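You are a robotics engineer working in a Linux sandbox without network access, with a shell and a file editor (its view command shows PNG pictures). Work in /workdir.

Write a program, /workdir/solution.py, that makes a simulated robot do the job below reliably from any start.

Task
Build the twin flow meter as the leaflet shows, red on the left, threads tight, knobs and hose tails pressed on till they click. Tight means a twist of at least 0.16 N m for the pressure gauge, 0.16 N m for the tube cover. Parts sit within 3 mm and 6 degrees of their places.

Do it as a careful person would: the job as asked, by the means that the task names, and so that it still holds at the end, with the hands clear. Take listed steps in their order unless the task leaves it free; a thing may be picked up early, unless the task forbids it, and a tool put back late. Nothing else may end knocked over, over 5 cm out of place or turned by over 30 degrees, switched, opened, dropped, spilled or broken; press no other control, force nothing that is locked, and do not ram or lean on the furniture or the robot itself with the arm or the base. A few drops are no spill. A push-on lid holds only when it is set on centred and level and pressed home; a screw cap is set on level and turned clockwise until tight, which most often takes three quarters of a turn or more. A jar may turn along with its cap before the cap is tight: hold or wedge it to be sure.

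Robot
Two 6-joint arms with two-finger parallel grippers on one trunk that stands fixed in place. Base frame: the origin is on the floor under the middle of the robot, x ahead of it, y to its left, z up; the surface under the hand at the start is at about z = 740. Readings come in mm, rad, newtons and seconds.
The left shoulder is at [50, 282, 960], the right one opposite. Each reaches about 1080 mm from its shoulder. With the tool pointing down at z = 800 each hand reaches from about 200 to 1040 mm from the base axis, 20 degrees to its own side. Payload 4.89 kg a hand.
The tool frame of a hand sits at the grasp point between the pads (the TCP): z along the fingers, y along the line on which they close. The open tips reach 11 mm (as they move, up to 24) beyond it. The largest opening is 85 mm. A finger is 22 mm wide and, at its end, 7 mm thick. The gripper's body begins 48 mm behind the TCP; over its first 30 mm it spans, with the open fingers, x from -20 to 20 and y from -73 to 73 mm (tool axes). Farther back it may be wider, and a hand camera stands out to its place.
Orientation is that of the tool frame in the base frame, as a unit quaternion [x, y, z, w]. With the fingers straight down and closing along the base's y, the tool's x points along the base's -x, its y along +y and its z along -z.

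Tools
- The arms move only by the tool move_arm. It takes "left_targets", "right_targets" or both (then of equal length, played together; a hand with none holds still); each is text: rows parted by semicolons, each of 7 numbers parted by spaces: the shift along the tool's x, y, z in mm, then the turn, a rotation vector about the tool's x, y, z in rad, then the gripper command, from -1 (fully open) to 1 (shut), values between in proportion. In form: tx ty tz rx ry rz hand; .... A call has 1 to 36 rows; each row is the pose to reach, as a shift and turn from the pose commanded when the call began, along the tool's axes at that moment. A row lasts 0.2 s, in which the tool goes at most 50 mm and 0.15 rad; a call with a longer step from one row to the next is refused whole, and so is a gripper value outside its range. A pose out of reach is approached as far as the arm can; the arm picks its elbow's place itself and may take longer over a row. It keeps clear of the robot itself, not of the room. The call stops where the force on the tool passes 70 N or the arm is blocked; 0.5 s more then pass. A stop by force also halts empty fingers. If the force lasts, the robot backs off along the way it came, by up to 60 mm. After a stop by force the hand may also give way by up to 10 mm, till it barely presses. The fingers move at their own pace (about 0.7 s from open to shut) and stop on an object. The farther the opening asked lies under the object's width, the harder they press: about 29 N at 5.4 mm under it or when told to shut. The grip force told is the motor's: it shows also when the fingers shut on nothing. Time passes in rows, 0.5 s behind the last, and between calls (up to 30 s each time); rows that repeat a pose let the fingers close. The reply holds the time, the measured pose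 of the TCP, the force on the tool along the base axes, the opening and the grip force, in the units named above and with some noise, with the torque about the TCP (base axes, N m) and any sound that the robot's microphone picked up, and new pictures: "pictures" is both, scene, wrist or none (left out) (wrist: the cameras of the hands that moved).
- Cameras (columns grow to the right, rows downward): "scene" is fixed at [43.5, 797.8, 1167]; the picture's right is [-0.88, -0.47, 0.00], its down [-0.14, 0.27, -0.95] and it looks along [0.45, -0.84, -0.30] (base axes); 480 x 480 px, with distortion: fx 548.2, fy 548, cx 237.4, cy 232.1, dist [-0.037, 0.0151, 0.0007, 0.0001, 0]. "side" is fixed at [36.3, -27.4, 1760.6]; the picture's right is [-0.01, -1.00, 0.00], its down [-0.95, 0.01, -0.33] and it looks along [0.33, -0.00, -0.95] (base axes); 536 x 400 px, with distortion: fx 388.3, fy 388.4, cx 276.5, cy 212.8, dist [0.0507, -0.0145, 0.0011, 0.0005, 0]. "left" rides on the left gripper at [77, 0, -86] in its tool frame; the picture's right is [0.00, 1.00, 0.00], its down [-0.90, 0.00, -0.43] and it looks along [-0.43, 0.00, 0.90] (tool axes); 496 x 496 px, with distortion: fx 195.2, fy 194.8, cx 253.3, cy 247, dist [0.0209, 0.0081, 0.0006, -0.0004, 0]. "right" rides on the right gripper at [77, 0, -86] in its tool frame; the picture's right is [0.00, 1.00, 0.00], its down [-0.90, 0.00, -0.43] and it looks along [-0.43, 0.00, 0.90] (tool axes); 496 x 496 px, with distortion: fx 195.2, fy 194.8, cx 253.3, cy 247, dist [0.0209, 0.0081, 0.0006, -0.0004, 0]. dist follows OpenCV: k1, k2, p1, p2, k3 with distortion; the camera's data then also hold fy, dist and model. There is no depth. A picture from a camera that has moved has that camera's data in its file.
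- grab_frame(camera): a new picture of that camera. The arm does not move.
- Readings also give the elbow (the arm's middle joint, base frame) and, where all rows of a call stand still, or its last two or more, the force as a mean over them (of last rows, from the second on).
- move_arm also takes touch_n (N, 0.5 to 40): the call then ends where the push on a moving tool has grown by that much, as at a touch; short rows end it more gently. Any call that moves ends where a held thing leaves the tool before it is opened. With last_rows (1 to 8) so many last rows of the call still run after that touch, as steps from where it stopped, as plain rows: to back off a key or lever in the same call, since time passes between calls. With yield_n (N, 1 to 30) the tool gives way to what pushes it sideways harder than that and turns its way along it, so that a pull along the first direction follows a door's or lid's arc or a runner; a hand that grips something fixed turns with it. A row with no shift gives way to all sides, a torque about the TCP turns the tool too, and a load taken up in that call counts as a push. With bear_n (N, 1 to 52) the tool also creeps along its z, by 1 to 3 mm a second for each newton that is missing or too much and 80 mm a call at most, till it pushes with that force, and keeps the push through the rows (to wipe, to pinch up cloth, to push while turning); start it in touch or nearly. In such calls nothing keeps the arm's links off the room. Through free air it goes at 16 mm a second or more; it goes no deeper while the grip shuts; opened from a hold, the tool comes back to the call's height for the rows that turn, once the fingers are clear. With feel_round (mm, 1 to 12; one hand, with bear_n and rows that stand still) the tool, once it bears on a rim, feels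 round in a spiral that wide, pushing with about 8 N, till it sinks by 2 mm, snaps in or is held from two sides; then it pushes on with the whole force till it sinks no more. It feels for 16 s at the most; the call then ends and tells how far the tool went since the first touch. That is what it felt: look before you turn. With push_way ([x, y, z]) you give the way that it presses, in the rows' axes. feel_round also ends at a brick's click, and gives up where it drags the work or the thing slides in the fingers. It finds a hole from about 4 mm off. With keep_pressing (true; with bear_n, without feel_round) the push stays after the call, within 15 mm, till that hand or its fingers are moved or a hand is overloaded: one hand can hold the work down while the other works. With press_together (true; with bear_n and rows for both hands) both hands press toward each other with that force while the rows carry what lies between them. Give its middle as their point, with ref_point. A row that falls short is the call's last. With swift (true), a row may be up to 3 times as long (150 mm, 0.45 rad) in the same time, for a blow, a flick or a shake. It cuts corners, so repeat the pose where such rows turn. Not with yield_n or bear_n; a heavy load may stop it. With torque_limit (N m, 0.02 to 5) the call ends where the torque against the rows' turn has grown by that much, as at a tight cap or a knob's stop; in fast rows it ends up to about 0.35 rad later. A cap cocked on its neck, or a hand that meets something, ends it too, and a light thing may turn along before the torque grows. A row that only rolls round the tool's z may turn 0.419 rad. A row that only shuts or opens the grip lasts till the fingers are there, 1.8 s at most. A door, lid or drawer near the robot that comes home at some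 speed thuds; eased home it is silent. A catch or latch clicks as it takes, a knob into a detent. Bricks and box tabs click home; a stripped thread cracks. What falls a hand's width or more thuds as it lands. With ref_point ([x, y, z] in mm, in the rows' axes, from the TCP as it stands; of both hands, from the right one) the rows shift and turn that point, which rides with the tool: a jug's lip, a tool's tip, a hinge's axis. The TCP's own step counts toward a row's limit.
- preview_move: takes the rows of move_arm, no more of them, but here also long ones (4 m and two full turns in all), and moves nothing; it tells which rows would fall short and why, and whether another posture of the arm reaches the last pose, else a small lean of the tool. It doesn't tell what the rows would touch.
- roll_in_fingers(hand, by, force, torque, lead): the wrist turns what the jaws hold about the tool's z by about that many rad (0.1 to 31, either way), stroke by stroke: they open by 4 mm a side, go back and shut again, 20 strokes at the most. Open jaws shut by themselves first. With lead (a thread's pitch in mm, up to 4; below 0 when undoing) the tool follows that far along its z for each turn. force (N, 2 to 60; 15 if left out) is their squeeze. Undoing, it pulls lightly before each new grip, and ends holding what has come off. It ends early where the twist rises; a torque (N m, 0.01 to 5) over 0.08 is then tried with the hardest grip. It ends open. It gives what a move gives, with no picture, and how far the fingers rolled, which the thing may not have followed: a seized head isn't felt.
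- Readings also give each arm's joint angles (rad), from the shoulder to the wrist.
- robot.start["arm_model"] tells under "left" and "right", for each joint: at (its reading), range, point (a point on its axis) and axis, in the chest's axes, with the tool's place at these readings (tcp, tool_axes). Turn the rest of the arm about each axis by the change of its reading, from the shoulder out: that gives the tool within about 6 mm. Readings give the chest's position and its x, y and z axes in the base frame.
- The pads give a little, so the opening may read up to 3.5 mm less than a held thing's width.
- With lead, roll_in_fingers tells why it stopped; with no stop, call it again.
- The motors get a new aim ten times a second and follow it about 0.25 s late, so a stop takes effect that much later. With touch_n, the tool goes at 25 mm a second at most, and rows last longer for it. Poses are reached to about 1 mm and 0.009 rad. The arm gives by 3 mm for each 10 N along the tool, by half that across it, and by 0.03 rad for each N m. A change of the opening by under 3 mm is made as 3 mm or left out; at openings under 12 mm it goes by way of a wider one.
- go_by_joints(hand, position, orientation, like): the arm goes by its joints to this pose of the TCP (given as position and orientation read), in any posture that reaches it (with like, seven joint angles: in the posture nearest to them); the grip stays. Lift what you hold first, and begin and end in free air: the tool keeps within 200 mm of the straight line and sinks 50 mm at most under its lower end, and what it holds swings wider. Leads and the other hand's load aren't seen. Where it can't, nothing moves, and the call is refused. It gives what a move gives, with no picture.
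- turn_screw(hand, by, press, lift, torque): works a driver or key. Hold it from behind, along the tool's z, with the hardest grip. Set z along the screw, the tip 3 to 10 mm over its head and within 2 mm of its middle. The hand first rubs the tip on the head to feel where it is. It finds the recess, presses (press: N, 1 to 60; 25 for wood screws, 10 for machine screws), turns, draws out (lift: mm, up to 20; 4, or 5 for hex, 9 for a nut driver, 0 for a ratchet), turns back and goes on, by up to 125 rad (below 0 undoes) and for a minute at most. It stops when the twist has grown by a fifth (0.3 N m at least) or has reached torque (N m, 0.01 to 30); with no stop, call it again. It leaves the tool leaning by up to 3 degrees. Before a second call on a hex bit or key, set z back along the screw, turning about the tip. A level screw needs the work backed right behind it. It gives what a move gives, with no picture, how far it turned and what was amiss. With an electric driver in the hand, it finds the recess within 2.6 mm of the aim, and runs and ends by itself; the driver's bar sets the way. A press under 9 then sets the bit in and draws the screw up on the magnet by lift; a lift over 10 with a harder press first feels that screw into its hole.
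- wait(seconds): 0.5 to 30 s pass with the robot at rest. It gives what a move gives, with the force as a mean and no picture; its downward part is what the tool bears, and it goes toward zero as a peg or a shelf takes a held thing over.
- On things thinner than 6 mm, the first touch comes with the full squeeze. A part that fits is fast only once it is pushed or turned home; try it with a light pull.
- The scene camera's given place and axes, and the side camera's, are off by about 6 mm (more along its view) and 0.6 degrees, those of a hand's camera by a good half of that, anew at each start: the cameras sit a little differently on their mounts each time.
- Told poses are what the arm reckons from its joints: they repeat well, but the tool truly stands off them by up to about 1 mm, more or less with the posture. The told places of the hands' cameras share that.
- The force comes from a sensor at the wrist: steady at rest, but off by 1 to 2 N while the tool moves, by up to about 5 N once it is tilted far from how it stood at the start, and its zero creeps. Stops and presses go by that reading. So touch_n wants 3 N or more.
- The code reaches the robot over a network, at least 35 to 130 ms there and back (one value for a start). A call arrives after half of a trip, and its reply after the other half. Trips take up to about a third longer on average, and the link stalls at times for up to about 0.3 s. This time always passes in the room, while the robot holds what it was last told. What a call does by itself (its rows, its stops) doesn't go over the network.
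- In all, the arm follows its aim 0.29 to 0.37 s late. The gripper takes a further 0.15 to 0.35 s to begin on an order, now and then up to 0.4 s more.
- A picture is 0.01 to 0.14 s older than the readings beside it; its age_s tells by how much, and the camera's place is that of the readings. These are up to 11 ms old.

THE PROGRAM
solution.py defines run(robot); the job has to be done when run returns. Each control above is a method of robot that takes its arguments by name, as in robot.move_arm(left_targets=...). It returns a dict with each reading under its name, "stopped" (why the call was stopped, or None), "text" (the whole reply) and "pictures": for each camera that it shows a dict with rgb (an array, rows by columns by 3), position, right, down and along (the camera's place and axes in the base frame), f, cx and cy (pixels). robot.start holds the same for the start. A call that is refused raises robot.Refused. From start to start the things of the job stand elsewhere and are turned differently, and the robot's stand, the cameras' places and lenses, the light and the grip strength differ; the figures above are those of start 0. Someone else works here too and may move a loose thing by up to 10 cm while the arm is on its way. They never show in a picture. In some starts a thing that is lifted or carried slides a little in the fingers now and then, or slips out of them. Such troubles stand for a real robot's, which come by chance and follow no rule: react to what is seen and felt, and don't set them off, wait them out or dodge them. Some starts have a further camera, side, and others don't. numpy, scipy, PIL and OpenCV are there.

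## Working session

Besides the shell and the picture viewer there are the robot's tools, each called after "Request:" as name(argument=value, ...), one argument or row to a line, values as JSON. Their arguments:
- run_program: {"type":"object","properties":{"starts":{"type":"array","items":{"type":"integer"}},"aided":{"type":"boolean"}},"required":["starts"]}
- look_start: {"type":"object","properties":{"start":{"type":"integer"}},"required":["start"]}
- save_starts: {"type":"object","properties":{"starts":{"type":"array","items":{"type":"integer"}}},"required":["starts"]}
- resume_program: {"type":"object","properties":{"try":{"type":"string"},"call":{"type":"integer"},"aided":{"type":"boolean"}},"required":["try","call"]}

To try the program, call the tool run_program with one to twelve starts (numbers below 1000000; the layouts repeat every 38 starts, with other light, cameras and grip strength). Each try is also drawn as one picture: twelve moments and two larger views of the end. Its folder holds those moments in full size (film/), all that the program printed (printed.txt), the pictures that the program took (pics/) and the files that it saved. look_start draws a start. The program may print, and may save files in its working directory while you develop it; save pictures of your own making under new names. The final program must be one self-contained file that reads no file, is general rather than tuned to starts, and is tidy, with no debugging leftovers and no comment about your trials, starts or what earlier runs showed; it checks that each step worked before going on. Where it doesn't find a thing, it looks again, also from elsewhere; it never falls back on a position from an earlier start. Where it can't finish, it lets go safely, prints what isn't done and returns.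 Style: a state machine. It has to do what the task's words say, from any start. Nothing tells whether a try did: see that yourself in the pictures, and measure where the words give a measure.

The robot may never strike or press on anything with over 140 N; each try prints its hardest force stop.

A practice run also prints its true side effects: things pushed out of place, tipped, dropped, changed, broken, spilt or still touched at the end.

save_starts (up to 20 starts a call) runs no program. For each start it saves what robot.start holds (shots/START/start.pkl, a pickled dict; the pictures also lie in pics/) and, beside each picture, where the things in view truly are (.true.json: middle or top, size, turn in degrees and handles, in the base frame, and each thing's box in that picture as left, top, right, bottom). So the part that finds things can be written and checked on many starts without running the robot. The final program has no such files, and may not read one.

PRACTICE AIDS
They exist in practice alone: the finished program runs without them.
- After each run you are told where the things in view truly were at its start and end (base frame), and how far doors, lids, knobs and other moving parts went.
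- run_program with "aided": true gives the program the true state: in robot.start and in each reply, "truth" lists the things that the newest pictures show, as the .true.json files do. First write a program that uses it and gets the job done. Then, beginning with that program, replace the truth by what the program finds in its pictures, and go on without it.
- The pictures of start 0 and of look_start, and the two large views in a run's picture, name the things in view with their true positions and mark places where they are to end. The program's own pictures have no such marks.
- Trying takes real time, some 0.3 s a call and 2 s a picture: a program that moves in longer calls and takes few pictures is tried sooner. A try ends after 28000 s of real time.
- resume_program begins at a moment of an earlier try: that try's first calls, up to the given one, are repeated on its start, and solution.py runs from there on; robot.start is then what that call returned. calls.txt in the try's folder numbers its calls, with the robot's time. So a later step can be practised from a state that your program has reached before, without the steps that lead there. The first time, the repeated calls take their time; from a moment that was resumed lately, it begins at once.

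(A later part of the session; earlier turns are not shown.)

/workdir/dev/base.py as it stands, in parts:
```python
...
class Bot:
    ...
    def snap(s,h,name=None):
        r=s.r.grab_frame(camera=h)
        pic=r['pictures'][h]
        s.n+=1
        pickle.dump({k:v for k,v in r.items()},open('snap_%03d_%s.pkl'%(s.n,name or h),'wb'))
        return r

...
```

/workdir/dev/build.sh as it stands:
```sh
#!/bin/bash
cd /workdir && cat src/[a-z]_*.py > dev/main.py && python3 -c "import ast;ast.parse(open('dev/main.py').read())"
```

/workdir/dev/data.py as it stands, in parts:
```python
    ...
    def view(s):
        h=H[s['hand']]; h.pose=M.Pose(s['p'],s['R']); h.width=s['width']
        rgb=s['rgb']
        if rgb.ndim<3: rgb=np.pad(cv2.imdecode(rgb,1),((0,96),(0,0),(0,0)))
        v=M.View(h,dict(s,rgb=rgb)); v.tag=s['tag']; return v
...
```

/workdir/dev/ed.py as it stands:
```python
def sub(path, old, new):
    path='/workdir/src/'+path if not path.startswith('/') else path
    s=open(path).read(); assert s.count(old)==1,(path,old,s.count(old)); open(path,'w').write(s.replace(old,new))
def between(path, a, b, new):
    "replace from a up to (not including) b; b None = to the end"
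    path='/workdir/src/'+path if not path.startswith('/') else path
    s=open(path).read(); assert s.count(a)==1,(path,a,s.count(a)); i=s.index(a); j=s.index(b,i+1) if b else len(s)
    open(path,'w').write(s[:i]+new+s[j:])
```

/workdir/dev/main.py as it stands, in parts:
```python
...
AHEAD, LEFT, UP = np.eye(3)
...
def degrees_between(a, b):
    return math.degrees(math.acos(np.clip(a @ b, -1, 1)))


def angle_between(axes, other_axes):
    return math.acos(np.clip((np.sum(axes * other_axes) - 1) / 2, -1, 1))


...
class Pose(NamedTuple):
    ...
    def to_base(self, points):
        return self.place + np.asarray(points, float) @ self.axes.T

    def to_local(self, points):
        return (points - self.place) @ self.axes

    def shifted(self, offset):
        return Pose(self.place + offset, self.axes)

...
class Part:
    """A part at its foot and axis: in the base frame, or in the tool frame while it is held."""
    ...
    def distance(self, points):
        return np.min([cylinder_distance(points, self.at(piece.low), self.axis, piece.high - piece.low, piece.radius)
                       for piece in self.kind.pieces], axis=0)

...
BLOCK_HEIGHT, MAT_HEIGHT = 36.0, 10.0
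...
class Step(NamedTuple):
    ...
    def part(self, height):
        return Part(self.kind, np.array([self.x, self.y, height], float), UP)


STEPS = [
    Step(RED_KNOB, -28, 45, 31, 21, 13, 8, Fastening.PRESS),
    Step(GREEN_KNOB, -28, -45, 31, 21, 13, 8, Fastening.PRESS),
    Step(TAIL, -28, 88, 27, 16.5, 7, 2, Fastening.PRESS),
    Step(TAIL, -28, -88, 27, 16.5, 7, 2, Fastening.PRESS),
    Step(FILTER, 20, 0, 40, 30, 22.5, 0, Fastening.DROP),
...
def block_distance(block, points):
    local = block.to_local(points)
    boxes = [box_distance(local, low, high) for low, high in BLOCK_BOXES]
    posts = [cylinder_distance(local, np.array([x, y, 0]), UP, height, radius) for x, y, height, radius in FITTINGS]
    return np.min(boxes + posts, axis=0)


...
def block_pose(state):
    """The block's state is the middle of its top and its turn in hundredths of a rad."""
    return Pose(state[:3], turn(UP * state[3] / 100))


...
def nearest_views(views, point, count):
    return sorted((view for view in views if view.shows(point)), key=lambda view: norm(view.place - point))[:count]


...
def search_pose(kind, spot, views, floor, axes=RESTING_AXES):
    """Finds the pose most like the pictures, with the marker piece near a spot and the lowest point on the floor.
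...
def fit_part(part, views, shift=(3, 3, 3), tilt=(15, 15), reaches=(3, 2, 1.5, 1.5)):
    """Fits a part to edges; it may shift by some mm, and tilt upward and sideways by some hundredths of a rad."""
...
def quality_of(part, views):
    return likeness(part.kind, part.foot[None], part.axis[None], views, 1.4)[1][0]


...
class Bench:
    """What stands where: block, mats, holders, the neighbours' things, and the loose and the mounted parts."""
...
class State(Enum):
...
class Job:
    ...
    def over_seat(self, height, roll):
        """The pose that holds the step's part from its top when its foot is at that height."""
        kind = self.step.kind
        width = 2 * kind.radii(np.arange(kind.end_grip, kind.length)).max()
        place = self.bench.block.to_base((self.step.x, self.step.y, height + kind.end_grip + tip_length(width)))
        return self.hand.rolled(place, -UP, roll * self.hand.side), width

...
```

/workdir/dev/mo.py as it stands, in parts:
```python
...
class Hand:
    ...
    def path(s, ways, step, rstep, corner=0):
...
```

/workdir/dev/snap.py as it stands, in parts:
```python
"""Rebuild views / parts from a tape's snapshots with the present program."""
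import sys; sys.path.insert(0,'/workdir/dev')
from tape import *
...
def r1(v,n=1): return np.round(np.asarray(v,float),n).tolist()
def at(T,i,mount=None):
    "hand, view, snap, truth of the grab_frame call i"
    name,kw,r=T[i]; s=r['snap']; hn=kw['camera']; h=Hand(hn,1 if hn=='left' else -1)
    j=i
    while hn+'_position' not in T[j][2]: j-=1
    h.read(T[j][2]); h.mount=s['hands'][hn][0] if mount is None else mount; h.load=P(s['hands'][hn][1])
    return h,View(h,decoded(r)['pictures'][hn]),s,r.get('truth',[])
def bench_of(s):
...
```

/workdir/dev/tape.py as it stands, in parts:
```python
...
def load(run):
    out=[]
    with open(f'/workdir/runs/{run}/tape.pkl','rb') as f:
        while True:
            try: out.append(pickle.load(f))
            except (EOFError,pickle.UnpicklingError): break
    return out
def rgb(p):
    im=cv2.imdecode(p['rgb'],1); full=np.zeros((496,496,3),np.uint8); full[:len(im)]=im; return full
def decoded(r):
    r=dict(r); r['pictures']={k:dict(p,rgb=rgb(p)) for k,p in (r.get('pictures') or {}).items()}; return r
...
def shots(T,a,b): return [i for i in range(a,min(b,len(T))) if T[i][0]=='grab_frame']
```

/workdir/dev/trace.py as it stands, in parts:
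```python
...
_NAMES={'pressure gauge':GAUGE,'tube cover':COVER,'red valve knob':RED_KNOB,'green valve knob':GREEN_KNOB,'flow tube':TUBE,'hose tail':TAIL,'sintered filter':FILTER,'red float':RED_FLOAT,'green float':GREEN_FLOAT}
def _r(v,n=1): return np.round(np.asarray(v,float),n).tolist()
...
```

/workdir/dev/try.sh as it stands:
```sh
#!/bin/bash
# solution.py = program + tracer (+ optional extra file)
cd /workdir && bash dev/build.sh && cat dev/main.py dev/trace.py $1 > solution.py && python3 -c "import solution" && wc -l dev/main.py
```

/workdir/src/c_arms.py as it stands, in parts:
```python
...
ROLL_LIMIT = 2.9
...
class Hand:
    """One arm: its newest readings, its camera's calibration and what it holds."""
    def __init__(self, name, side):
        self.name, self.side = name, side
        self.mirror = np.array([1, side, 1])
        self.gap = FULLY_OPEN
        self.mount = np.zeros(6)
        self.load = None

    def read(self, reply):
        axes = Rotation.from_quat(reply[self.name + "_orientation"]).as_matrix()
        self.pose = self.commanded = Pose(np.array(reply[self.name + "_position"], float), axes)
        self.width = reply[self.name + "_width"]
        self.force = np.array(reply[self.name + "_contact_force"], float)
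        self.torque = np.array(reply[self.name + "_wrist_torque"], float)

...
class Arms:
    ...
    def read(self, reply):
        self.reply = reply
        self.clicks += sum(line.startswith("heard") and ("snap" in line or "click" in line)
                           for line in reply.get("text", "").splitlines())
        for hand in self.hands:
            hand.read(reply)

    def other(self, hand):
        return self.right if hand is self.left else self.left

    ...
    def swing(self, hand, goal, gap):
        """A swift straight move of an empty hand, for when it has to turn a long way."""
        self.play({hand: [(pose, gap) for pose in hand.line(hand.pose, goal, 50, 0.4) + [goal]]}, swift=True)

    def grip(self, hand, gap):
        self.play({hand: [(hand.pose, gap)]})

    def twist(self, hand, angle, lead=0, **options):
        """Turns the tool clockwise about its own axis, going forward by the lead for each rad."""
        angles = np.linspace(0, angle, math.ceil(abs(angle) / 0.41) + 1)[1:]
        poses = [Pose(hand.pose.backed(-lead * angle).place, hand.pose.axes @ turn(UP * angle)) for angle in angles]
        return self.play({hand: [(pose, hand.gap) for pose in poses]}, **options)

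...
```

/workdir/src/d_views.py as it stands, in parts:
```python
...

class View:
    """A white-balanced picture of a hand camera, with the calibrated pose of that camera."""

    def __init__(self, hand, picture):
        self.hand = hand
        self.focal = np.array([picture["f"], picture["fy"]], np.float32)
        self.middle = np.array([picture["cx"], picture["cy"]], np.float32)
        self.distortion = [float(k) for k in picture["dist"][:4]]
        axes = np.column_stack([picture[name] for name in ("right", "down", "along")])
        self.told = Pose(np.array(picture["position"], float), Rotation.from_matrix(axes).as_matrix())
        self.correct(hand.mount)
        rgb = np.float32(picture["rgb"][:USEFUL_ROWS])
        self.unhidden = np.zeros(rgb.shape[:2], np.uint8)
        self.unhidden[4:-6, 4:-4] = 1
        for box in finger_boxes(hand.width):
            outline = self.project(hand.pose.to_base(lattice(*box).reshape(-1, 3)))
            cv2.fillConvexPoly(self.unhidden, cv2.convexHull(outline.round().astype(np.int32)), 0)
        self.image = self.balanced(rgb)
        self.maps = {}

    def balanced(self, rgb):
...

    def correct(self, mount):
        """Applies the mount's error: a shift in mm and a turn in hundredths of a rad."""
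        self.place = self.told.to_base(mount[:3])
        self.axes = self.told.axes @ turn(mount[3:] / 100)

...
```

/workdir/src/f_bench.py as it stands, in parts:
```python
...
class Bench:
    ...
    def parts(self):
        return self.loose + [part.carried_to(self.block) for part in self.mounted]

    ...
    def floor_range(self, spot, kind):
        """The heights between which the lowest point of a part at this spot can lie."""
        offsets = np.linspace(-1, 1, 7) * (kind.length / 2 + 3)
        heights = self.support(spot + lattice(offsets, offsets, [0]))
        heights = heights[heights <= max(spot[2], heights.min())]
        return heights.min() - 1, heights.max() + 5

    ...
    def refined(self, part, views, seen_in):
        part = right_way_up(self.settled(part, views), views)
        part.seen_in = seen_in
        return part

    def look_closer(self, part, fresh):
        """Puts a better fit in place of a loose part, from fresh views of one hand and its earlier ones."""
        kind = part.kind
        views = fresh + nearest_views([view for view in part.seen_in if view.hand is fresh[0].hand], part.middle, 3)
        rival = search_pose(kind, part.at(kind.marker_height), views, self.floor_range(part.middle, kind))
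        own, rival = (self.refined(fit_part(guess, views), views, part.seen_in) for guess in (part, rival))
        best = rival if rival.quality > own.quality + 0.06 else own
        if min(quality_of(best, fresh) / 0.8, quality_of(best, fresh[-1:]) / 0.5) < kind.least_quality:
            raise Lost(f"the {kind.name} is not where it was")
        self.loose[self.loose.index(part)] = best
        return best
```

View /workdir/runs/014_start95/film.png

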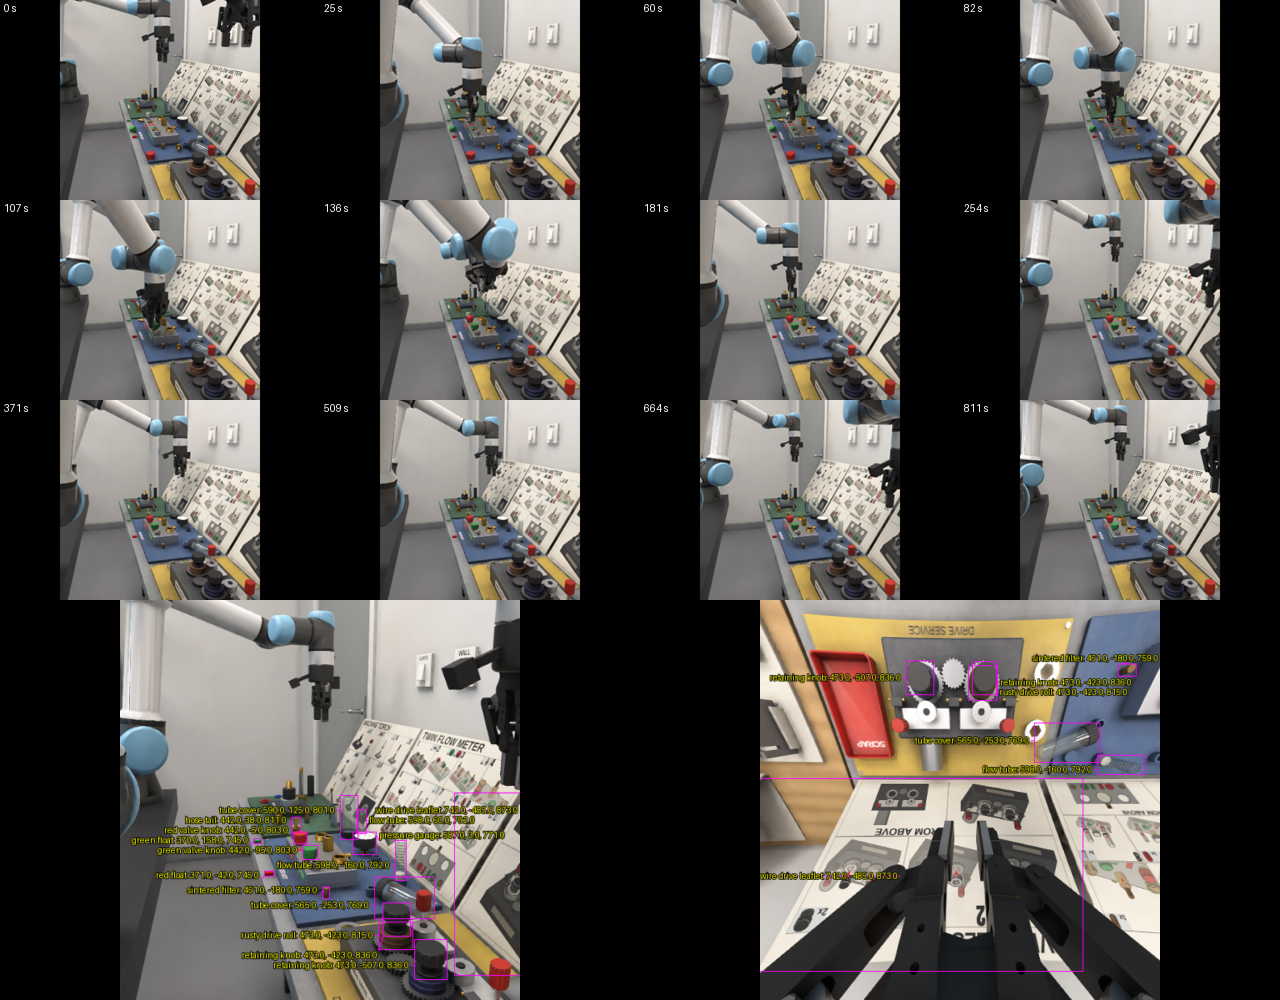

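```bash
cd /workdir && export OMP_NUM_THREADS=1 OPENBLAS_NUM_THREADS=1 && cat > /tmp/e.py <<'E'
import sys; sys.path.insert(0,'/workdir/dev')
from ed import *
sub('c_arms.py',"""        self.mount = np.zeros(6)
        self.load = None
""","""        self.mount = np.zeros(6)
        self.cast = self.load = None
""")
between('d_views.py',"        self.image = self.balanced(rgb)","    def correct(self, mount):","""        if hand.cast is None:
            hand.cast = colour_cast(rgb[self.unhidden > 0])
        self.image = cv2.convertScaleAbs(rgb / hand.cast)
        self.maps = {}

""")
sub('d_views.py',"""class View:
""",'''def colour_cast(pixels):
    """A camera's tint, from the grey things in an overview of the bench."""
    pale = pixels[(pixels.max(1) < 250) & (pixels.min(1) > 70)]
    tints = pale / pale.mean(1, keepdims=True)
    cast = np.median(tints, axis=0)
    for tolerance in (0.2, 0.12):
        cast = np.median(tints[np.ptp(tints / cast, axis=1) < tolerance], axis=0)
    return cast


class View:
''')
between('f_bench.py',"    def look_closer(self, part, fresh):",None,'''    def hides(self, part, view):
        """Whether the block or another part stands between a part and the camera."""
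        ray = np.linspace(part.middle, view.place, 50)[3:]
        gaps = [other.distance(ray) for other in self.parts() if other is not part]
        return np.min(gaps + [block_distance(self.block, ray)]) < 4

    def look_closer(self, part, fresh):
        """Puts a better fit in place of a loose part, from fresh views of one hand and its earlier ones.

        Gives None if the fresh views do not bear the part out.
        """
        kind = part.kind
        earlier = [view for view in part.seen_in if view.hand is fresh[0].hand and not self.hides(part, view)]
        fresh = [view for view in fresh if not self.hides(part, view)] or fresh
        views = fresh + nearest_views(earlier, part.middle, 3)
        rival = search_pose(kind, part.at(kind.marker_height), views, self.floor_range(part.middle, kind))
        own, rival = (self.refined(fit_part(guess, views), views, part.seen_in) for guess in (part, rival))
        best = rival if rival.quality > own.quality + 0.06 else own
        if min(quality_of(best, fresh) / 0.8, quality_of(best, fresh[-1:]) / 0.4) < kind.least_quality:
            return None
        self.loose[self.loose.index(part)] = best
        return best
''')
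sub('/workdir/dev/snap.py',"""    return h,View(h,decoded(r)""","""    h.cast=cast_of(T,hn)
    return h,View(h,decoded(r)""")
sub('/workdir/dev/snap.py',"def at(T,i,mount=None):","""_C={}
def cast_of(T,hn):
    key=(T[0][2]['left_position'][0],T[0][2]['right_position'][0],len(T),hn)
    if key not in _C:
        i=next(i for i in range(len(T)) if T[i][0]=='grab_frame' and T[i][1]['camera']==hn)
        h=Hand(hn,1 if hn=='left' else -1); j=i
        while hn+'_position' not in T[j][2]: j-=1
        h.read(T[j][2]); View(h,decoded(T[i][2])['pictures'][hn]); _C[key]=h.cast
    return _C[key]
def at(T,i,mount=None):""")
E
python3 /tmp/e.py && bash dev/build.sh && cat > /tmp/a.py <<'E'
import sys,glob; sys.path.insert(0,'/workdir/dev')
from snap import *
def cast(v,rgbim):
    pale = rgbim[::3, ::3][v.unhidden[::3, ::3] > 0]
    pale = pale[(pale.max(1) < 250) & (pale.min(1) > 70)]
    cast = np.ones(3, np.float32); n=0
    for tolerance in (0.25, 0.12):
        even = pale / cast
        grey = pale[np.ptp(even, axis=1) < tolerance * even.max(1)]
        if len(grey) > 200:
            cast = np.median(grey / grey.mean(1, keepdims=True), axis=0); n=len(grey)
    return cast,n
for run in sorted(glob.glob('/workdir/runs/01[34]_*')):
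    run=run.split('/')[-1]; T=load(run); C={'left':[],'right':[]}
    for i in shots(T,28,260):
        h,v,s,tr=at(T,i); im=np.float32(rgb(T[i][2]['pictures'][h.name])[:376]); C[h.name].append(cast(v,im)[0])
    print(run,*[(r1(cast_of(T,k),2),r1(100*(np.median(C[k],0)-cast_of(T,k)),1)) for k in C])
E
python3 /tmp/a.py; head -12 runs/014_start98/calls.txt; grep -n "^SCREW\|^SEAT.*cover" runs/014_start98/log.txt
```

```text
013_start43 ([1.01, 1.02, 0.97], [-0.7, -0.5, 0.8]) ([1.0, 1.01, 1.0], [-0.5, -0.3, 0.6])
013_start46 ([0.97, 1.01, 1.02], [-0.2, -0.1, 0.2]) ([1.02, 1.0, 0.98], [-0.3, -0.1, 0.3])
013_start47 ([0.99, 1.0, 1.01], [-0.0, 0.1, 0.0]) ([0.95, 1.0, 1.05], [0.0, -0.1, 0.0])
013_start49 ([1.0, 1.0, 1.0], [-1.9, -1.0, 3.4]) ([1.0, 1.01, 0.98], [-1.7, -0.7, 2.9])
013_start52 ([0.96, 1.01, 1.02], [-2.0, -0.8, 3.4]) ([0.95, 1.01, 1.03], [-1.2, -0.6, 2.4])
013_start55 ([0.98, 1.01, 1.01], [0.1, 0.1, -0.1]) ([0.96, 1.01, 1.03], [0.0, -0.0, 0.0])
013_start67 ([1.02, 1.02, 0.96], [-1.5, -0.6, 3.0]) ([0.98, 1.01, 1.01], [-1.2, -0.5, 2.4])
013_start75 ([1.0, 1.01, 0.99], [-0.4, -0.2, 0.3]) ([0.98, 1.01, 1.01], [-0.6, -0.1, 0.6])
014_start107 ([0.98, 1.0, 1.02], [0.1, -0.0, -0.1]) ([0.96, 1.01, 1.04], [0.1, -0.0, -0.1])
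014_start108 ([1.06, 0.99, 0.94], [-0.3, 0.1, 0.2]) ([1.07, 0.99, 0.94], [-0.7, 0.0, 0.6])
014_start89 ([1.02, 1.0, 0.98], [-0.4, 0.1, 0.2]) ([1.02, 1.01, 0.97], [0.2, 0.1, -0.2])
014_start92 ([0.96, 1.01, 1.03], [-0.3, 0.1, 0.1]) ([0.99, 1.0, 1.01], [0.1, 0.0, -0.4])
014_start94 ([0.95, 1.01, 1.04], [-0.3, -0.3, 0.4]) ([0.97, 1.01, 1.03], [-0.5, -0.3, 0.6])
014_start95 ([1.0, 1.0, 1.0], [-0.0, 0.2, -0.1]) ([1.03, 1.01, 0.96], [-0.2, 0.0, 0.2])
014_start96 ([1.06, 1.0, 0.94], [-0.8, -0.5, 0.9]) ([1.06, 1.0, 0.94], [-0.8, -0.2, 0.7])
014_start97 ([0.9, 1.0, 1.1], [0.2, -0.2, -0.1]) ([0.97, 1.0, 1.04], [-0.5, -0.5, 0.6])
014_start98 ([1.01, 1.0, 0.99], [-1.5, -0.7, 2.7]) ([1.02, 1.0, 0.99], [-1.1, -0.7, 2.1])
014_start99 ([1.03, 1.01, 0.96], [-1.4, -0.7, 2.6]) ([1.01, 1.01, 0.98], [-1.1, -0.3, 1.9])
1 1.5 s move_arm
2 1.7 s grab_frame
3 1.8 s grab_frame
4 3.4 s move_arm
5 3.5 s grab_frame
6 3.6 s grab_frame
7 5.0 s move_arm
8 5.1 s grab_frame
9 5.3 s grab_frame
10 6.8 s move_arm
11 6.9 s grab_frame
12 7.0 s grab_frame
281:SCREW gauge #285 t342 pic83 left
457:SEAT left tube cover #456 t548 pic131 left
467:SCREW left tube cover #464 t559 pic133 left
536:SEAT right tube cover #532 t686 pic144 right
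547:SCREW right tube cover #541 t699 pic146 right
```

```bash
cd /workdir && export OMP_NUM_THREADS=1 OPENBLAS_NUM_THREADS=1 && cat > /tmp/e.py <<'E'
import sys; sys.path.insert(0,'/workdir/dev')
from ed import *
sub('c_arms.py',"""        self.cast = self.load = None
""","""        self.casts = []
        self.load = None
""")
sub('d_views.py',"""        if hand.cast is None:
            hand.cast = colour_cast(rgb[self.unhidden > 0])
        self.image = cv2.convertScaleAbs(rgb / hand.cast)
""","""        hand.casts.append(colour_cast(rgb[self.unhidden > 0][::7]))
        self.image = cv2.convertScaleAbs(rgb / np.median(hand.casts, axis=0))
""")
between('d_views.py',"def colour_cast(pixels):","class View:",'''def colour_cast(pixels):
    """A camera's tint, as the grey things among these pixels suggest it."""
    pale = pixels[(pixels.max(1) < 250) & (pixels.min(1) > 70)]
    tints, cast = pale / pale.mean(1, keepdims=True), np.ones(3, np.float32)
    for tolerance in (0.32, 0.2, 0.12):
        grey = tints[np.ptp(tints / cast, axis=1) < tolerance]
        if len(grey) > 200:
            cast = np.median(grey, axis=0)
    return cast


''')
between('/workdir/dev/snap.py',"_C={}","def at(T,i,mount=None):",'''_C={}
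def cast_of(T,hn):
    key=(T[0][2]['left_position'][0],T[0][2]['right_position'][0],len(T),hn)
    if key not in _C:
        h=Hand(hn,1 if hn=='left' else -1)
        for i in [i for i in range(len(T)) if T[i][0]=='grab_frame' and T[i][1]['camera']==hn][:14]:
            j=i
            while hn+'_position' not in T[j][2]: j-=1
            h.read(T[j][2]); View(h,decoded(T[i][2])['pictures'][hn])
        _C[key]=np.median(h.casts,0)
    return _C[key]
''')
sub('/workdir/dev/snap.py',"h.cast=cast_of(T,hn)","h.casts=[cast_of(T,hn)]*3")
E
python3 /tmp/e.py && bash dev/build.sh && python3 /tmp/a.py; sed -n 281,305p runs/014_start98/log.txt | cut -c1-150;  sed -n 536,600p runs/014_start98/log.txt | cut -c1-150
```

```text
013_start43 ([1.01, 1.02, 0.98], [-0.2, -0.2, 0.1]) ([0.99, 1.01, 1.0], [-0.2, -0.1, 0.2])
013_start46 ([0.97, 1.01, 1.02], [-0.2, -0.1, 0.1]) ([1.02, 1.0, 0.98], [-0.1, -0.0, 0.2])
013_start47 ([0.99, 1.0, 1.01], [-0.1, -0.2, 0.0]) ([0.95, 1.0, 1.05], [-0.1, -0.0, 0.1])
013_start49 ([0.98, 1.0, 1.03], [-0.1, -0.4, 0.3]) ([0.99, 1.01, 1.01], [-0.4, -0.2, 0.5])
013_start52 ([0.94, 1.0, 1.06], [0.0, 0.1, -0.2]) ([0.94, 1.01, 1.06], [0.2, 0.1, -0.2])
013_start55 ([0.99, 1.01, 1.01], [-0.0, 0.0, -0.0]) ([0.96, 1.01, 1.03], [-0.1, -0.0, 0.1])
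013_start67 ([1.0, 1.02, 0.99], [0.2, -0.1, 0.0]) ([0.96, 1.01, 1.04], [0.5, 0.2, -0.5])
013_start75 ([1.0, 1.01, 1.0], [-0.2, -0.2, 0.2]) ([0.97, 1.01, 1.02], [-0.4, -0.2, 0.3])
014_start107 ([0.98, 1.0, 1.02], [0.0, 0.0, -0.1]) ([0.96, 1.0, 1.04], [0.1, 0.1, -0.1])
014_start108 ([1.06, 0.99, 0.95], [-0.2, -0.0, 0.2]) ([1.07, 0.99, 0.94], [-0.4, -0.0, 0.3])
014_start89 ([1.02, 1.0, 0.98], [-0.0, 0.1, -0.2]) ([1.03, 1.01, 0.97], [0.2, 0.1, -0.3])
014_start92 ([0.95, 1.0, 1.06], [1.6, 0.9, -2.9]) ([0.98, 1.0, 1.03], [0.8, 0.5, -1.7])
014_start94 ([0.95, 1.01, 1.04], [-0.1, -0.1, 0.1]) ([0.96, 1.01, 1.03], [-0.1, -0.1, 0.1])
014_start95 ([1.0, 1.01, 1.0], [0.0, 0.1, -0.1]) ([1.03, 1.01, 0.96], [-0.1, 0.0, 0.1])
014_start96 ([1.05, 1.0, 0.95], [-0.3, -0.3, 0.2]) ([1.06, 1.0, 0.95], [-0.3, -0.0, 0.2])
014_start97 ([0.9, 1.0, 1.1], [0.1, -0.1, -0.0]) ([0.97, 1.0, 1.04], [-0.3, -0.1, 0.4])
014_start98 ([0.99, 0.99, 1.02], [0.0, -0.1, 0.0]) ([1.01, 0.99, 1.01], [-0.1, -0.0, 0.0])
014_start99 ([1.01, 1.0, 0.98], [0.0, -0.3, 0.1]) ([1.0, 1.0, 1.0], [-0.1, 0.1, 0.2])
SCREW gauge #285 t342 pic83 left
    #286 343.8 l1 [340.4, -51.2, 854.3] w59.2 F[0.0, 0.0, 0.0] Tz0.02 
  block [319.3, -50.8, -0.1] q0.77
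    #288 346.8 l10 [338.6, -51.2, 854.2] w59.2 F[0.0, 0.0, -0.0] Tz0.02 
    #289 348.9 l1 [340.0, -50.4, 854.8] w50.0 F[2.0, 2.0, 2.0] Tz0.01 
    #290 353.1 l15 [340.1, -50.3, 853.5] w50.0 F[5.0, 3.0, 2.0] Tz0.04 {'torque_limit': 0.1}
    #291 354.9 l1 [340.1, -50.2, 853.5] w60.8 F[0.0, 0.0, 0.0] Tz0.01 
  block [320.0, -50.1, -0.1] q0.55
    #293 359.1 l16 [338.7, -51.1, 852.7] w60.8 F[0.0, 0.0, 0.0] Tz0.01 
    #294 361.3 l1 [339.9, -50.3, 853.3] w49.6 F[2.0, 2.0, 3.0] Tz0.00 
    #295 364.9 l14 [340.0, -50.4, 852.0] w49.6 F[5.0, 3.0, 2.0] Tz0.05 {'torque_limit': 0.1}
    #296 366.7 l1 [340.0, -50.4, 852.0] w59.6 F[0.0, -0.0, 0.0] Tz0.02 
  block [320.3, -50.0, -0.2] q0.62
    #298 371.0 l16 [339.2, -50.6, 850.9] w59.6 F[0.0, 0.0, 0.0] Tz0.01 
    #299 373.0 l1 [339.9, -50.2, 851.2] w49.1 F[2.0, 2.0, 3.0] Tz0.02 
    #300 376.7 l15 [340.0, -50.2, 849.9] w49.1 F[3.0, 2.0, 3.0] Tz0.04 {'torque_limit': 0.1}
    #301 378.5 l1 [340.0, -50.1, 849.9] w59.2 F[0.0, 0.0, 0.0] Tz0.02 
  block [320.0, -50.1, -0.2] q0.60
    #303 382.8 l16 [338.9, -50.2, 849.9] w59.2 F[-0.0, 0.0, -0.0] Tz0.01 
    #304 385.0 l1 [339.6, -50.1, 850.3] w50.0 F[3.0, 2.0, -0.0] Tz0.02 
    #305 386.7 l15 [339.6, -50.5, 850.0] w50.0 F[-1.0, -0.0, 2.0] Tz-0.11 {'torque_limit': 0.1} stopped in row 6 (left hand): the torque grew by the a
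    #306 387.6 l1 [339.5, -50.5, 850.0] w50.0 F[-0.0, -0.0, 0.0] Tz0.20 
    #307 388.6 l1 [339.5, -50.5, 850.0] w50.0 F[-3.0, -2.0, 0.0] Tz0.24 
    #308 389.5 l1 [339.5, -50.5, 850.0] w50.0 F[-3.0, -2.0, 0.0] Tz0.27 
RELEASE gauge #308 t390 pic87 left
SEAT right tube cover #532 t686 pic144 right
    #533 688.7 l7 [449.6, 599.2, 999.7] w48.0 F[0.0, -1.0, 1.0] Tz0.00 
    #535 690.7 r6 [343.1, -116.6, 981.3] w36.4 F[0.0, -0.0, 1.0] Tz0.02 
  block [319.7, -50.6, -0.2] q0.86
  load err[0.3, -0.5, -1.0] lean 0/1
    #537 691.9 r1 [343.9, -116.4, 976.6] w36.4 F[0.0, 0.0, 1.0] Tz0.01 
    #538 695.4 r14 [343.1, -116.8, 906.9] w36.4 F[0.0, -0.0, 1.0] Tz0.02 {'touch_n': 4.0}
  block [319.7, -50.6, -0.3] q0.85
  load err[0.2, -0.7, -0.4] lean 0/1
    #540 696.5 r1 [343.6, -116.5, 901.9] w36.4 F[-0.0, -0.0, 1.0] Tz0.01 
    #541 698.7 r7 [343.7, -116.6, 889.1] w36.4 F[0.0, -1.0, 1.0] Tz-0.01 {'touch_n': 4.0} stopped in row 7 (right hand): touch
SCREW right tube cover #541 t699 pic146 right
    #542 700.1 r1 [343.7, -116.6, 889.1] w46.3 F[0.0, 0.0, 1.0] Tz0.01 
  block [319.6, -50.9, -0.3] q0.76
    #544 703.0 r9 [343.3, -117.1, 888.5] w46.3 F[0.0, -0.0, 1.0] Tz-0.01 
    #545 705.0 r1 [343.3, -117.0, 888.6] w36.4 F[-2.0, 3.0, 1.0] Tz-0.02 
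    #546 711.5 r15 [343.2, -117.1, 887.4] w36.4 F[-0.0, 0.0, 1.0] Tz0.02 {'torque_limit': 0.1}
    #547 712.9 r1 [343.2, -117.1, 887.4] w46.3 F[-0.0, 0.0, 1.0] Tz-0.01 
  block [308.0, -51.9, -1.0] q0.54
    #549 717.1 r16 [331.3, -118.1, 887.5] w46.3 F[0.0, -0.0, 0.0] Tz0.00 
    #550 719.2 r1 [331.6, -118.8, 887.3] w35.6 F[1.0, -2.0, 1.0] Tz-0.02 
    #551 720.3 r15 [331.2, -117.9, 887.4] w35.6 F[-1.0, -8.0, 2.0] Tz-0.10 {'torque_limit': 0.1} stopped in row 3 (right hand): the torque grew by the
    #552 721.2 r1 [331.4, -117.0, 887.3] w35.6 F[0.0, -6.0, 2.0] Tz-0.06 
    #553 722.2 r1 [331.7, -116.0, 887.2] w35.6 F[2.0, 0.0, 1.0] Tz0.04 
    #554 723.1 r1 [331.9, -114.7, 887.2] w35.6 F[2.0, 3.0, 0.0] Tz0.08 
    #555 724.1 r1 [332.5, -114.0, 887.3] w35.6 F[4.0, 8.0, 1.0] Tz0.11 
    #556 725.0 r1 [332.6, -113.9, 887.2] w35.6 F[4.0, 8.0, 1.0] Tz0.14 
    #557 726.0 r1 [332.8, -113.6, 887.2] w35.6 F[6.0, 7.0, 1.0] Tz0.17 
    #558 727.0 r1 [333.0, -113.9, 887.2] w35.6 F[5.0, 8.0, 1.0] Tz0.17 
    #559 727.9 r1 [333.2, -113.8, 887.2] w35.6 F[6.0, 6.0, 0.0] Tz0.14 
    #560 728.9 r1 [332.6, -114.0, 887.3] w35.6 F[7.0, 6.0, 0.0] Tz0.15 
    #561 729.8 r1 [332.8, -114.0, 887.2] w35.6 F[6.0, 6.0, 1.0] Tz0.12 
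    #562 730.8 r1 [332.8, -113.9, 887.1] w35.6 F[5.0, 5.0, 3.0] Tz0.12 
    #563 731.7 r1 [333.2, -113.9, 887.3] w35.6 F[7.0, 6.0, 1.0] Tz0.12 
    #564 732.7 r1 [333.1, -114.3, 887.2] w35.6 F[6.0, 4.0, 1.0] Tz0.08 
    #565 733.6 r1 [333.4, -114.4, 887.2] w35.6 F[8.0, 6.0, 1.0] Tz0.15 
    #566 734.7 r1 [332.6, -115.0, 887.2] w35.6 F[7.0, 3.0, 1.0] Tz0.11 
    #567 735.7 r1 [332.9, -115.3, 887.1] w35.6 F[7.0, 2.0, 1.0] Tz0.08 
    #568 736.7 r1 [333.2, -115.9, 887.0] w35.6 F[7.0, 2.0, 1.0] Tz0.12 
    #569 737.6 r1 [333.0, -116.4, 887.0] w35.6 F[7.0, -2.0, 1.0] Tz0.12 
    #570 738.6 r1 [333.9, -116.5, 887.0] w35.6 F[6.0, -3.0, 2.0] Tz0.14 
    #571 739.8 r1 [332.6, -117.5, 886.9] w35.6 F[7.0, -4.0, 1.0] Tz0.08 
    #572 740.7 r1 [331.9, -118.2, 887.0] w35.6 F[7.0, -5.0, 1.0] Tz0.15 
    #573 741.7 r1 [332.4, -119.1, 887.0] w35.6 F[7.0, -6.0, 0.0] Tz0.16 
    #574 742.6 r1 [332.1, -119.6, 887.0] w35.6 F[6.0, -9.0, 1.0] Tz0.14 
    #575 743.6 r1 [331.1, -120.9, 886.6] w35.6 F[5.0, -13.0, 1.0] Tz0.18 
    #576 744.6 r1 [331.0, -121.3, 886.6] w35.6 F[7.0, -9.0, 1.0] Tz0.13 
    #577 745.5 r1 [329.7, -122.0, 886.7] w35.6 F[2.0, -14.0, 2.0] Tz0.16 
    #578 746.5 r1 [329.2, -122.3, 886.6] w35.6 F[4.0, -12.0, 1.0] Tz0.22 
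    #579 747.4 r1 [328.6, -122.4, 886.8] w35.6 F[3.0, -14.0, 2.0] Tz0.16 
    #580 748.7 r1 [328.6, -122.8, 886.7] w35.6 F[3.0, -13.0, 2.0] Tz0.17 
    #581 749.7 r1 [328.9, -123.4, 886.8] w35.6 F[3.0, -16.0, 3.0] Tz0.23 
    #582 750.6 r1 [328.2, -123.2, 886.5] w35.6 F[3.0, -13.0, 2.0] Tz0.21 
    #583 751.6 r1 [327.9, -123.0, 886.5] w35.6 F[2.0, -16.0, 3.0] Tz0.22 
    #584 752.6 r1 [328.2, -123.2, 886.5] w35.6 F[0.0, -16.0, 5.0] Tz0.21 
    #585 753.7 r1 [328.1, -123.1, 886.5] w35.6 F[3.0, -16.0, 2.0] Tz0.23 
    #586 754.7 r1 [328.2, -123.2, 886.5] w35.6 F[0.0, -16.0, 4.0] Tz0.20 
    #587 755.6 r1 [328.0, -123.5, 886.4] w35.6 F[3.0, -15.0, 2.0] Tz0.22 
    #588 756.6 r1 [328.4, -123.4, 886.4] w35.6 F[2.0, -16.0, 2.0] Tz0.25 
RELEASE right tube cover #588 t757 pic148 right
    #589 758.4 r1 [328.5, -123.5, 886.4] w47.2 F[0.0, 0.0, 1.0] Tz-0.01 
    #590 759.8 r3 [327.5, -119.2, 922.5] w47.6 F[-0.0, 0.0, 0.0] Tz0.00 
CHECK right tube cover #590 t760 pic148 right
    #591 761.6 r2 [331.5, -118.3, 933.3] w85.3 F[0.0, 0.0, 1.0] Tz-0.01 
  block [306.5, -56.1, -23.4] q0.82
```

```bash
cd /workdir && for r in 013_start43 013_start46 013_start47 013_start49 013_start75 014_start94 014_start96 014_start97 014_start99 014_start108 014_start98; do python3 - $r <<'E'
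import sys,re
r=sys.argv[1]; out=[]; on=False
for l in open(f'/workdir/runs/{r}/log.txt'):
    if l[0].isupper():
        on=l.startswith('SCREW')
        if on: out.append([l.split('#')[0][6:]])
    elif on and 'torque_limit' in l:
        F=eval(re.search(r'F(\[.*?\])',l)[1]); out[-1].append('%d/%d'%((F[0]**2+F[1]**2)**.5,F[2]))
print(r,out)
E
done
```

```text
013_start43 [['gauge ', '1/3', '1/0', '1/0', '1/1'], ['left tube cover ', '4/1', '3/-1', '3/1', '1/0'], ['right tube cover ', '0/0', '1/3', '3/0', '0/1']]
013_start46 [['gauge ', '5/0', '6/2', '8/2', '4/0'], ['left tube cover ', '0/0', '0/0', '0/0', '2/0'], ['right tube cover ', '3/-1', '3/-1', '3/-1', '1/-1']]
013_start47 [['gauge ', '1/0', '3/-1', '0/0', '3/-1'], ['left tube cover ', '3/-1', '1/2', '0/0', '1/0'], ['right tube cover ', '3/0', '4/-1', '4/-1', '2/0']]
013_start49 [['gauge ', '3/0', '2/0', '2/0', '2/0']]
013_start75 [['gauge ', '10/2', '10/0', '5/6', '3/0'], ['left tube cover ', '2/1', '3/2', '3/0', '2/0'], ['right tube cover ', '4/0', '6/3', '12/4', '5/-1']]
014_start94 [['gauge ', '4/0', '3/-1', '2/0', '1/0'], ['left tube cover ', '5/0'], ['left tube cover ', '3/0', '3/0', '0/2'], ['right tube cover ', '3/-1', '3/0', '4/0', '1/-1']]
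014_start96 [['gauge ', '3/1', '7/2'], ['gauge ', '1/0', '0/-1'], ['left tube cover ', '4/0', '5/0'], ['left tube cover ', '2/0', '0/0'], ['right tube cover ', '3/2', '4/3'], ['right tube cover ', '0/0'], ['right tube cover ', '1/0']]
014_start97 [['gauge ', '2/0', '4/0', '6/0'], ['gauge ', '0/1'], ['left tube cover ', '2/0', '1/0', '1/0', '0/0'], ['right tube cover ', '0/0', '5/0', '4/0', '3/1']]
014_start99 [['gauge ', '1/0', '5/4', '5/2', '1/0'], ['left tube cover ', '2/0', '0/0', '2/0', '1/0'], ['right tube cover '], ['right tube cover ', '1/1', '1/1', '1/0', '1/1']]
014_start108 [['gauge ', '3/2', '0/0', '1/-1', '2/-1'], ['left tube cover ', '3/0', '1/0', '3/0', '1/1'], ['right tube cover ', '1/-1', '5/0', '2/0', '3/-1']]
014_start98 [['gauge ', '5/2', '5/2', '3/3', '1/2'], ['left tube cover ', '4/1', '1/1', '4/1', '1/0'], ['right tube cover ', '0/1', '8/2']]
```

```bash
cd /workdir && grep -H "^SCREW gauge" runs/014*/log.txt | cut -c6-80; cat > dev/x_resume.py <<'E'

def _restore(job,run,call,state,hand=None,**progress):
    "dev only: take up the state of a taped run at a call"
    snap=None; mounts={}
    with open(f'/workdir/runs/{run}/tape.pkl','rb') as f:
        for i in range(call+1):
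            name,kw,r=_pickle.load(f)
            if 'snap' in r:
                snap=r['snap']
                if i<60:
                    h=getattr(job.arms,kw['camera']); im=cv2.imdecode(r['pictures'][h.name]['rgb'],1); h.casts.append(colour_cast(np.float32(im[:200]).reshape(-1,3)[::7]))
    K={k.name:k for k in _NAMES.values()}; P=lambda t:t and Part(K[t[0]],t[1].copy(),t[2].copy(),t[3])
    b=job.bench=Bench(block_pose(snap['block']),Pose(*snap['mat'])); b.loose=[P(p) for p in snap['loose']]
    job.middle=b.mat.to_base((-40,0,BLOCK_HEIGHT)); job.steps=list(STEPS[snap['step']:]); job.lost=False; job.part=P(snap['part'])
    for k,v in progress.items(): setattr(job.progress,k,v)
    b.mounted=[s.part(s.home) for s in STEPS[:snap['step']+job.progress.entered]]
    for h in job.arms.hands:
        h.mount=snap['hands'][h.name][0]; h.load=P(snap['hands'][h.name][1]); h.gap=0 if h.load else h.width
    job.hand=hand and getattr(job.arms,hand)
    first=job.find_block
    def once():
        job.find_block=first
        return state() if callable(state) else state
    job.find_block=once
E
cat > dev/x_yield.py <<'E'
def SETUP(job):
    def test():
        arms,hand,step=job.arms,job.hand,job.step
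        for off,opt in (((3,0,0),dict(yield_n=3)),((0,3,0),dict(yield_n=5)),((-2,-2,0),dict(yield_n=2)),((2,0,0),dict(yield_n=3))):
            arms.grip(hand,60)
            pose,width=job.over_seat(step.entered-1,ROLL_LIMIT-.05)
            arms.swing(hand,pose.shifted(np.array(off,float)),60)
            arms.grip(hand,0)
            for k in range(3):
                a=hand.pose; s=arms.twist(hand,1.85,0,torque_limit=0.1,**opt)
                print(off,opt,_r(job.bench.block.to_local(hand.pose.place)),'tilt',_r(degrees_between(hand.pose.axes[:,2],-UP)),'turn',_r(angle_between(a.axes,hand.pose.axes),2),_r(hand.force),_r(hand.torque,2),arms.reply['time_s'],arms.reply['stopped'])
                if s: break
        print(arms.reply['text'][-400:])
        arms.grip(hand,60)
        return State.DONE
    _restore(job,'014_start99',CALL,test,HAND,entered=True)
E
```

```text
014_start108/log.txt:SCREW gauge #249 t304 pic60 left
014_start94/log.txt:SCREW gauge #225 t292 pic55 right
014_start96/log.txt:SCREW gauge #219 t276 pic54 right
014_start96/log.txt:SCREW gauge #241 t317 pic58 right
014_start97/log.txt:SCREW gauge #204 t248 pic51 left
014_start97/log.txt:SCREW gauge #231 t300 pic56 left
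014_start98/log.txt:SCREW gauge #285 t342 pic83 left
014_start99/log.txt:SCREW gauge #194 t219 pic51 right
```

```bash
cd /workdir && echo "CALL,HAND=194,'right'" > /tmp/c.py && bash dev/try.sh "dev/x_resume.py dev/x_yield.py /tmp/c.py"
```

```text
1958 dev/main.py
```

Request:
resume_program(
  try="014_start99",
  call=194,
  aided=true,
)

```text
start 99: the program ran to its end; ended at 570 s after 248 calls; force stops 0; side effects: none; picture: runs/015_start99/film.png
truly, at the start (base frame, mm): sintered filter middle [296.0, -132.0, 759.0], turned 130.0 degrees; flow tube middle [448.0, 110.0, 792.0], turned -90.0 degrees; red float middle [221.0, 10.0, 745.0], turned 89.0 degrees; flow tube middle [448.0, -110.0, 792.0], turned -90.0 degrees; green float middle [222.0, -88.0, 749.0], turned 161.0 degrees; pressure gauge middle [435.0, -24.0, 771.0], turned 10.0 degrees; tube cover middle [440.0, 175.0, 801.0], turned -90.0 degrees; red valve knob middle [240.0, -158.0, 759.0], turned -60.0 degrees; hose tail middle [380.0, 143.0, 775.0], turned -90.0 degrees; tube cover middle [440.0, -175.0, 801.0], turned -90.0 degrees; green valve knob middle [248.0, 220.0, 754.0], turned -64.0 degrees; hose tail middle [346.0, -147.0, 758.0], turned -128.0 degrees; light wall switch middle [686.0, 120.0, 1148.0], turned to 8.0 degrees (shut -8.0, open 8.0); wire drive leaflet middle [592.0, -435.0, 873.0], turned -90.0 degrees; push-on nozzle middle [430.0, 260.0, 780.0], turned -90.0 degrees; flow meter leaflet middle [592.0, 0.0, 873.0], turned -90.0 degrees
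truly, at the end (base frame, mm): sintered filter middle [340.0, -1.0, 795.0], turned 164.0 degrees; flow tube middle [344.0, -67.0, 828.0], turned -119.0 degrees; red float middle [346.0, 63.0, 817.0], turned 51.0 degrees; flow tube middle [346.0, 64.0, 828.0], turned -75.0 degrees; green float middle [345.0, -68.0, 817.0], turned 164.0 degrees; pressure gauge middle [341.0, -1.0, 827.0], turned 18.0 degrees; tube cover middle [344.0, -67.0, 838.0], turned -112.0 degrees; red valve knob middle [293.0, 45.0, 803.0], turned -2.0 degrees; hose tail middle [294.0, 88.0, 811.0], turned -106.0 degrees; tube cover middle [346.0, 65.0, 838.0], turned -54.0 degrees; green valve knob middle [293.0, -45.0, 803.0], turned -83.0 degrees; hose tail middle [292.0, -88.0, 811.0], turned 103.0 degrees; retaining knob middle [323.0, -457.0, 836.0], turned -90.0 degrees; retaining knob middle [323.0, -373.0, 836.0], turned -90.0 degrees; torch leaflet middle [592.0, 435.0, 873.0], turned -90.0 degrees; wire drive leaflet middle [592.0, -435.0, 873.0], turned -90.0 degrees
truly, parts that move: light wall switch turns from -8 (shut) to 8 (open) degrees: 8 at the start, 8 to 8 on the way, 8 at the end
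(3, 0, 0) {'yield_n': 3} [21.2, -1.0, 67.8] tilt 0.7 turn 1.85 [-3.8, -1.2, -1.9] [-0.05, -0.06, 0.04] 226.3 None
(3, 0, 0) {'yield_n': 3} [19.4, 0.9, 67.8] tilt 0.7 turn 1.85 [-0.2, 8.8, -1.1] [-0.56, -0.01, 0.03] 228.0 None
find_block: a move was refused: row 1 steps farther than a row can; nothing moved
screw: a move was refused: row 1 steps farther than a row can; nothing moved
The flow meter is built.
```

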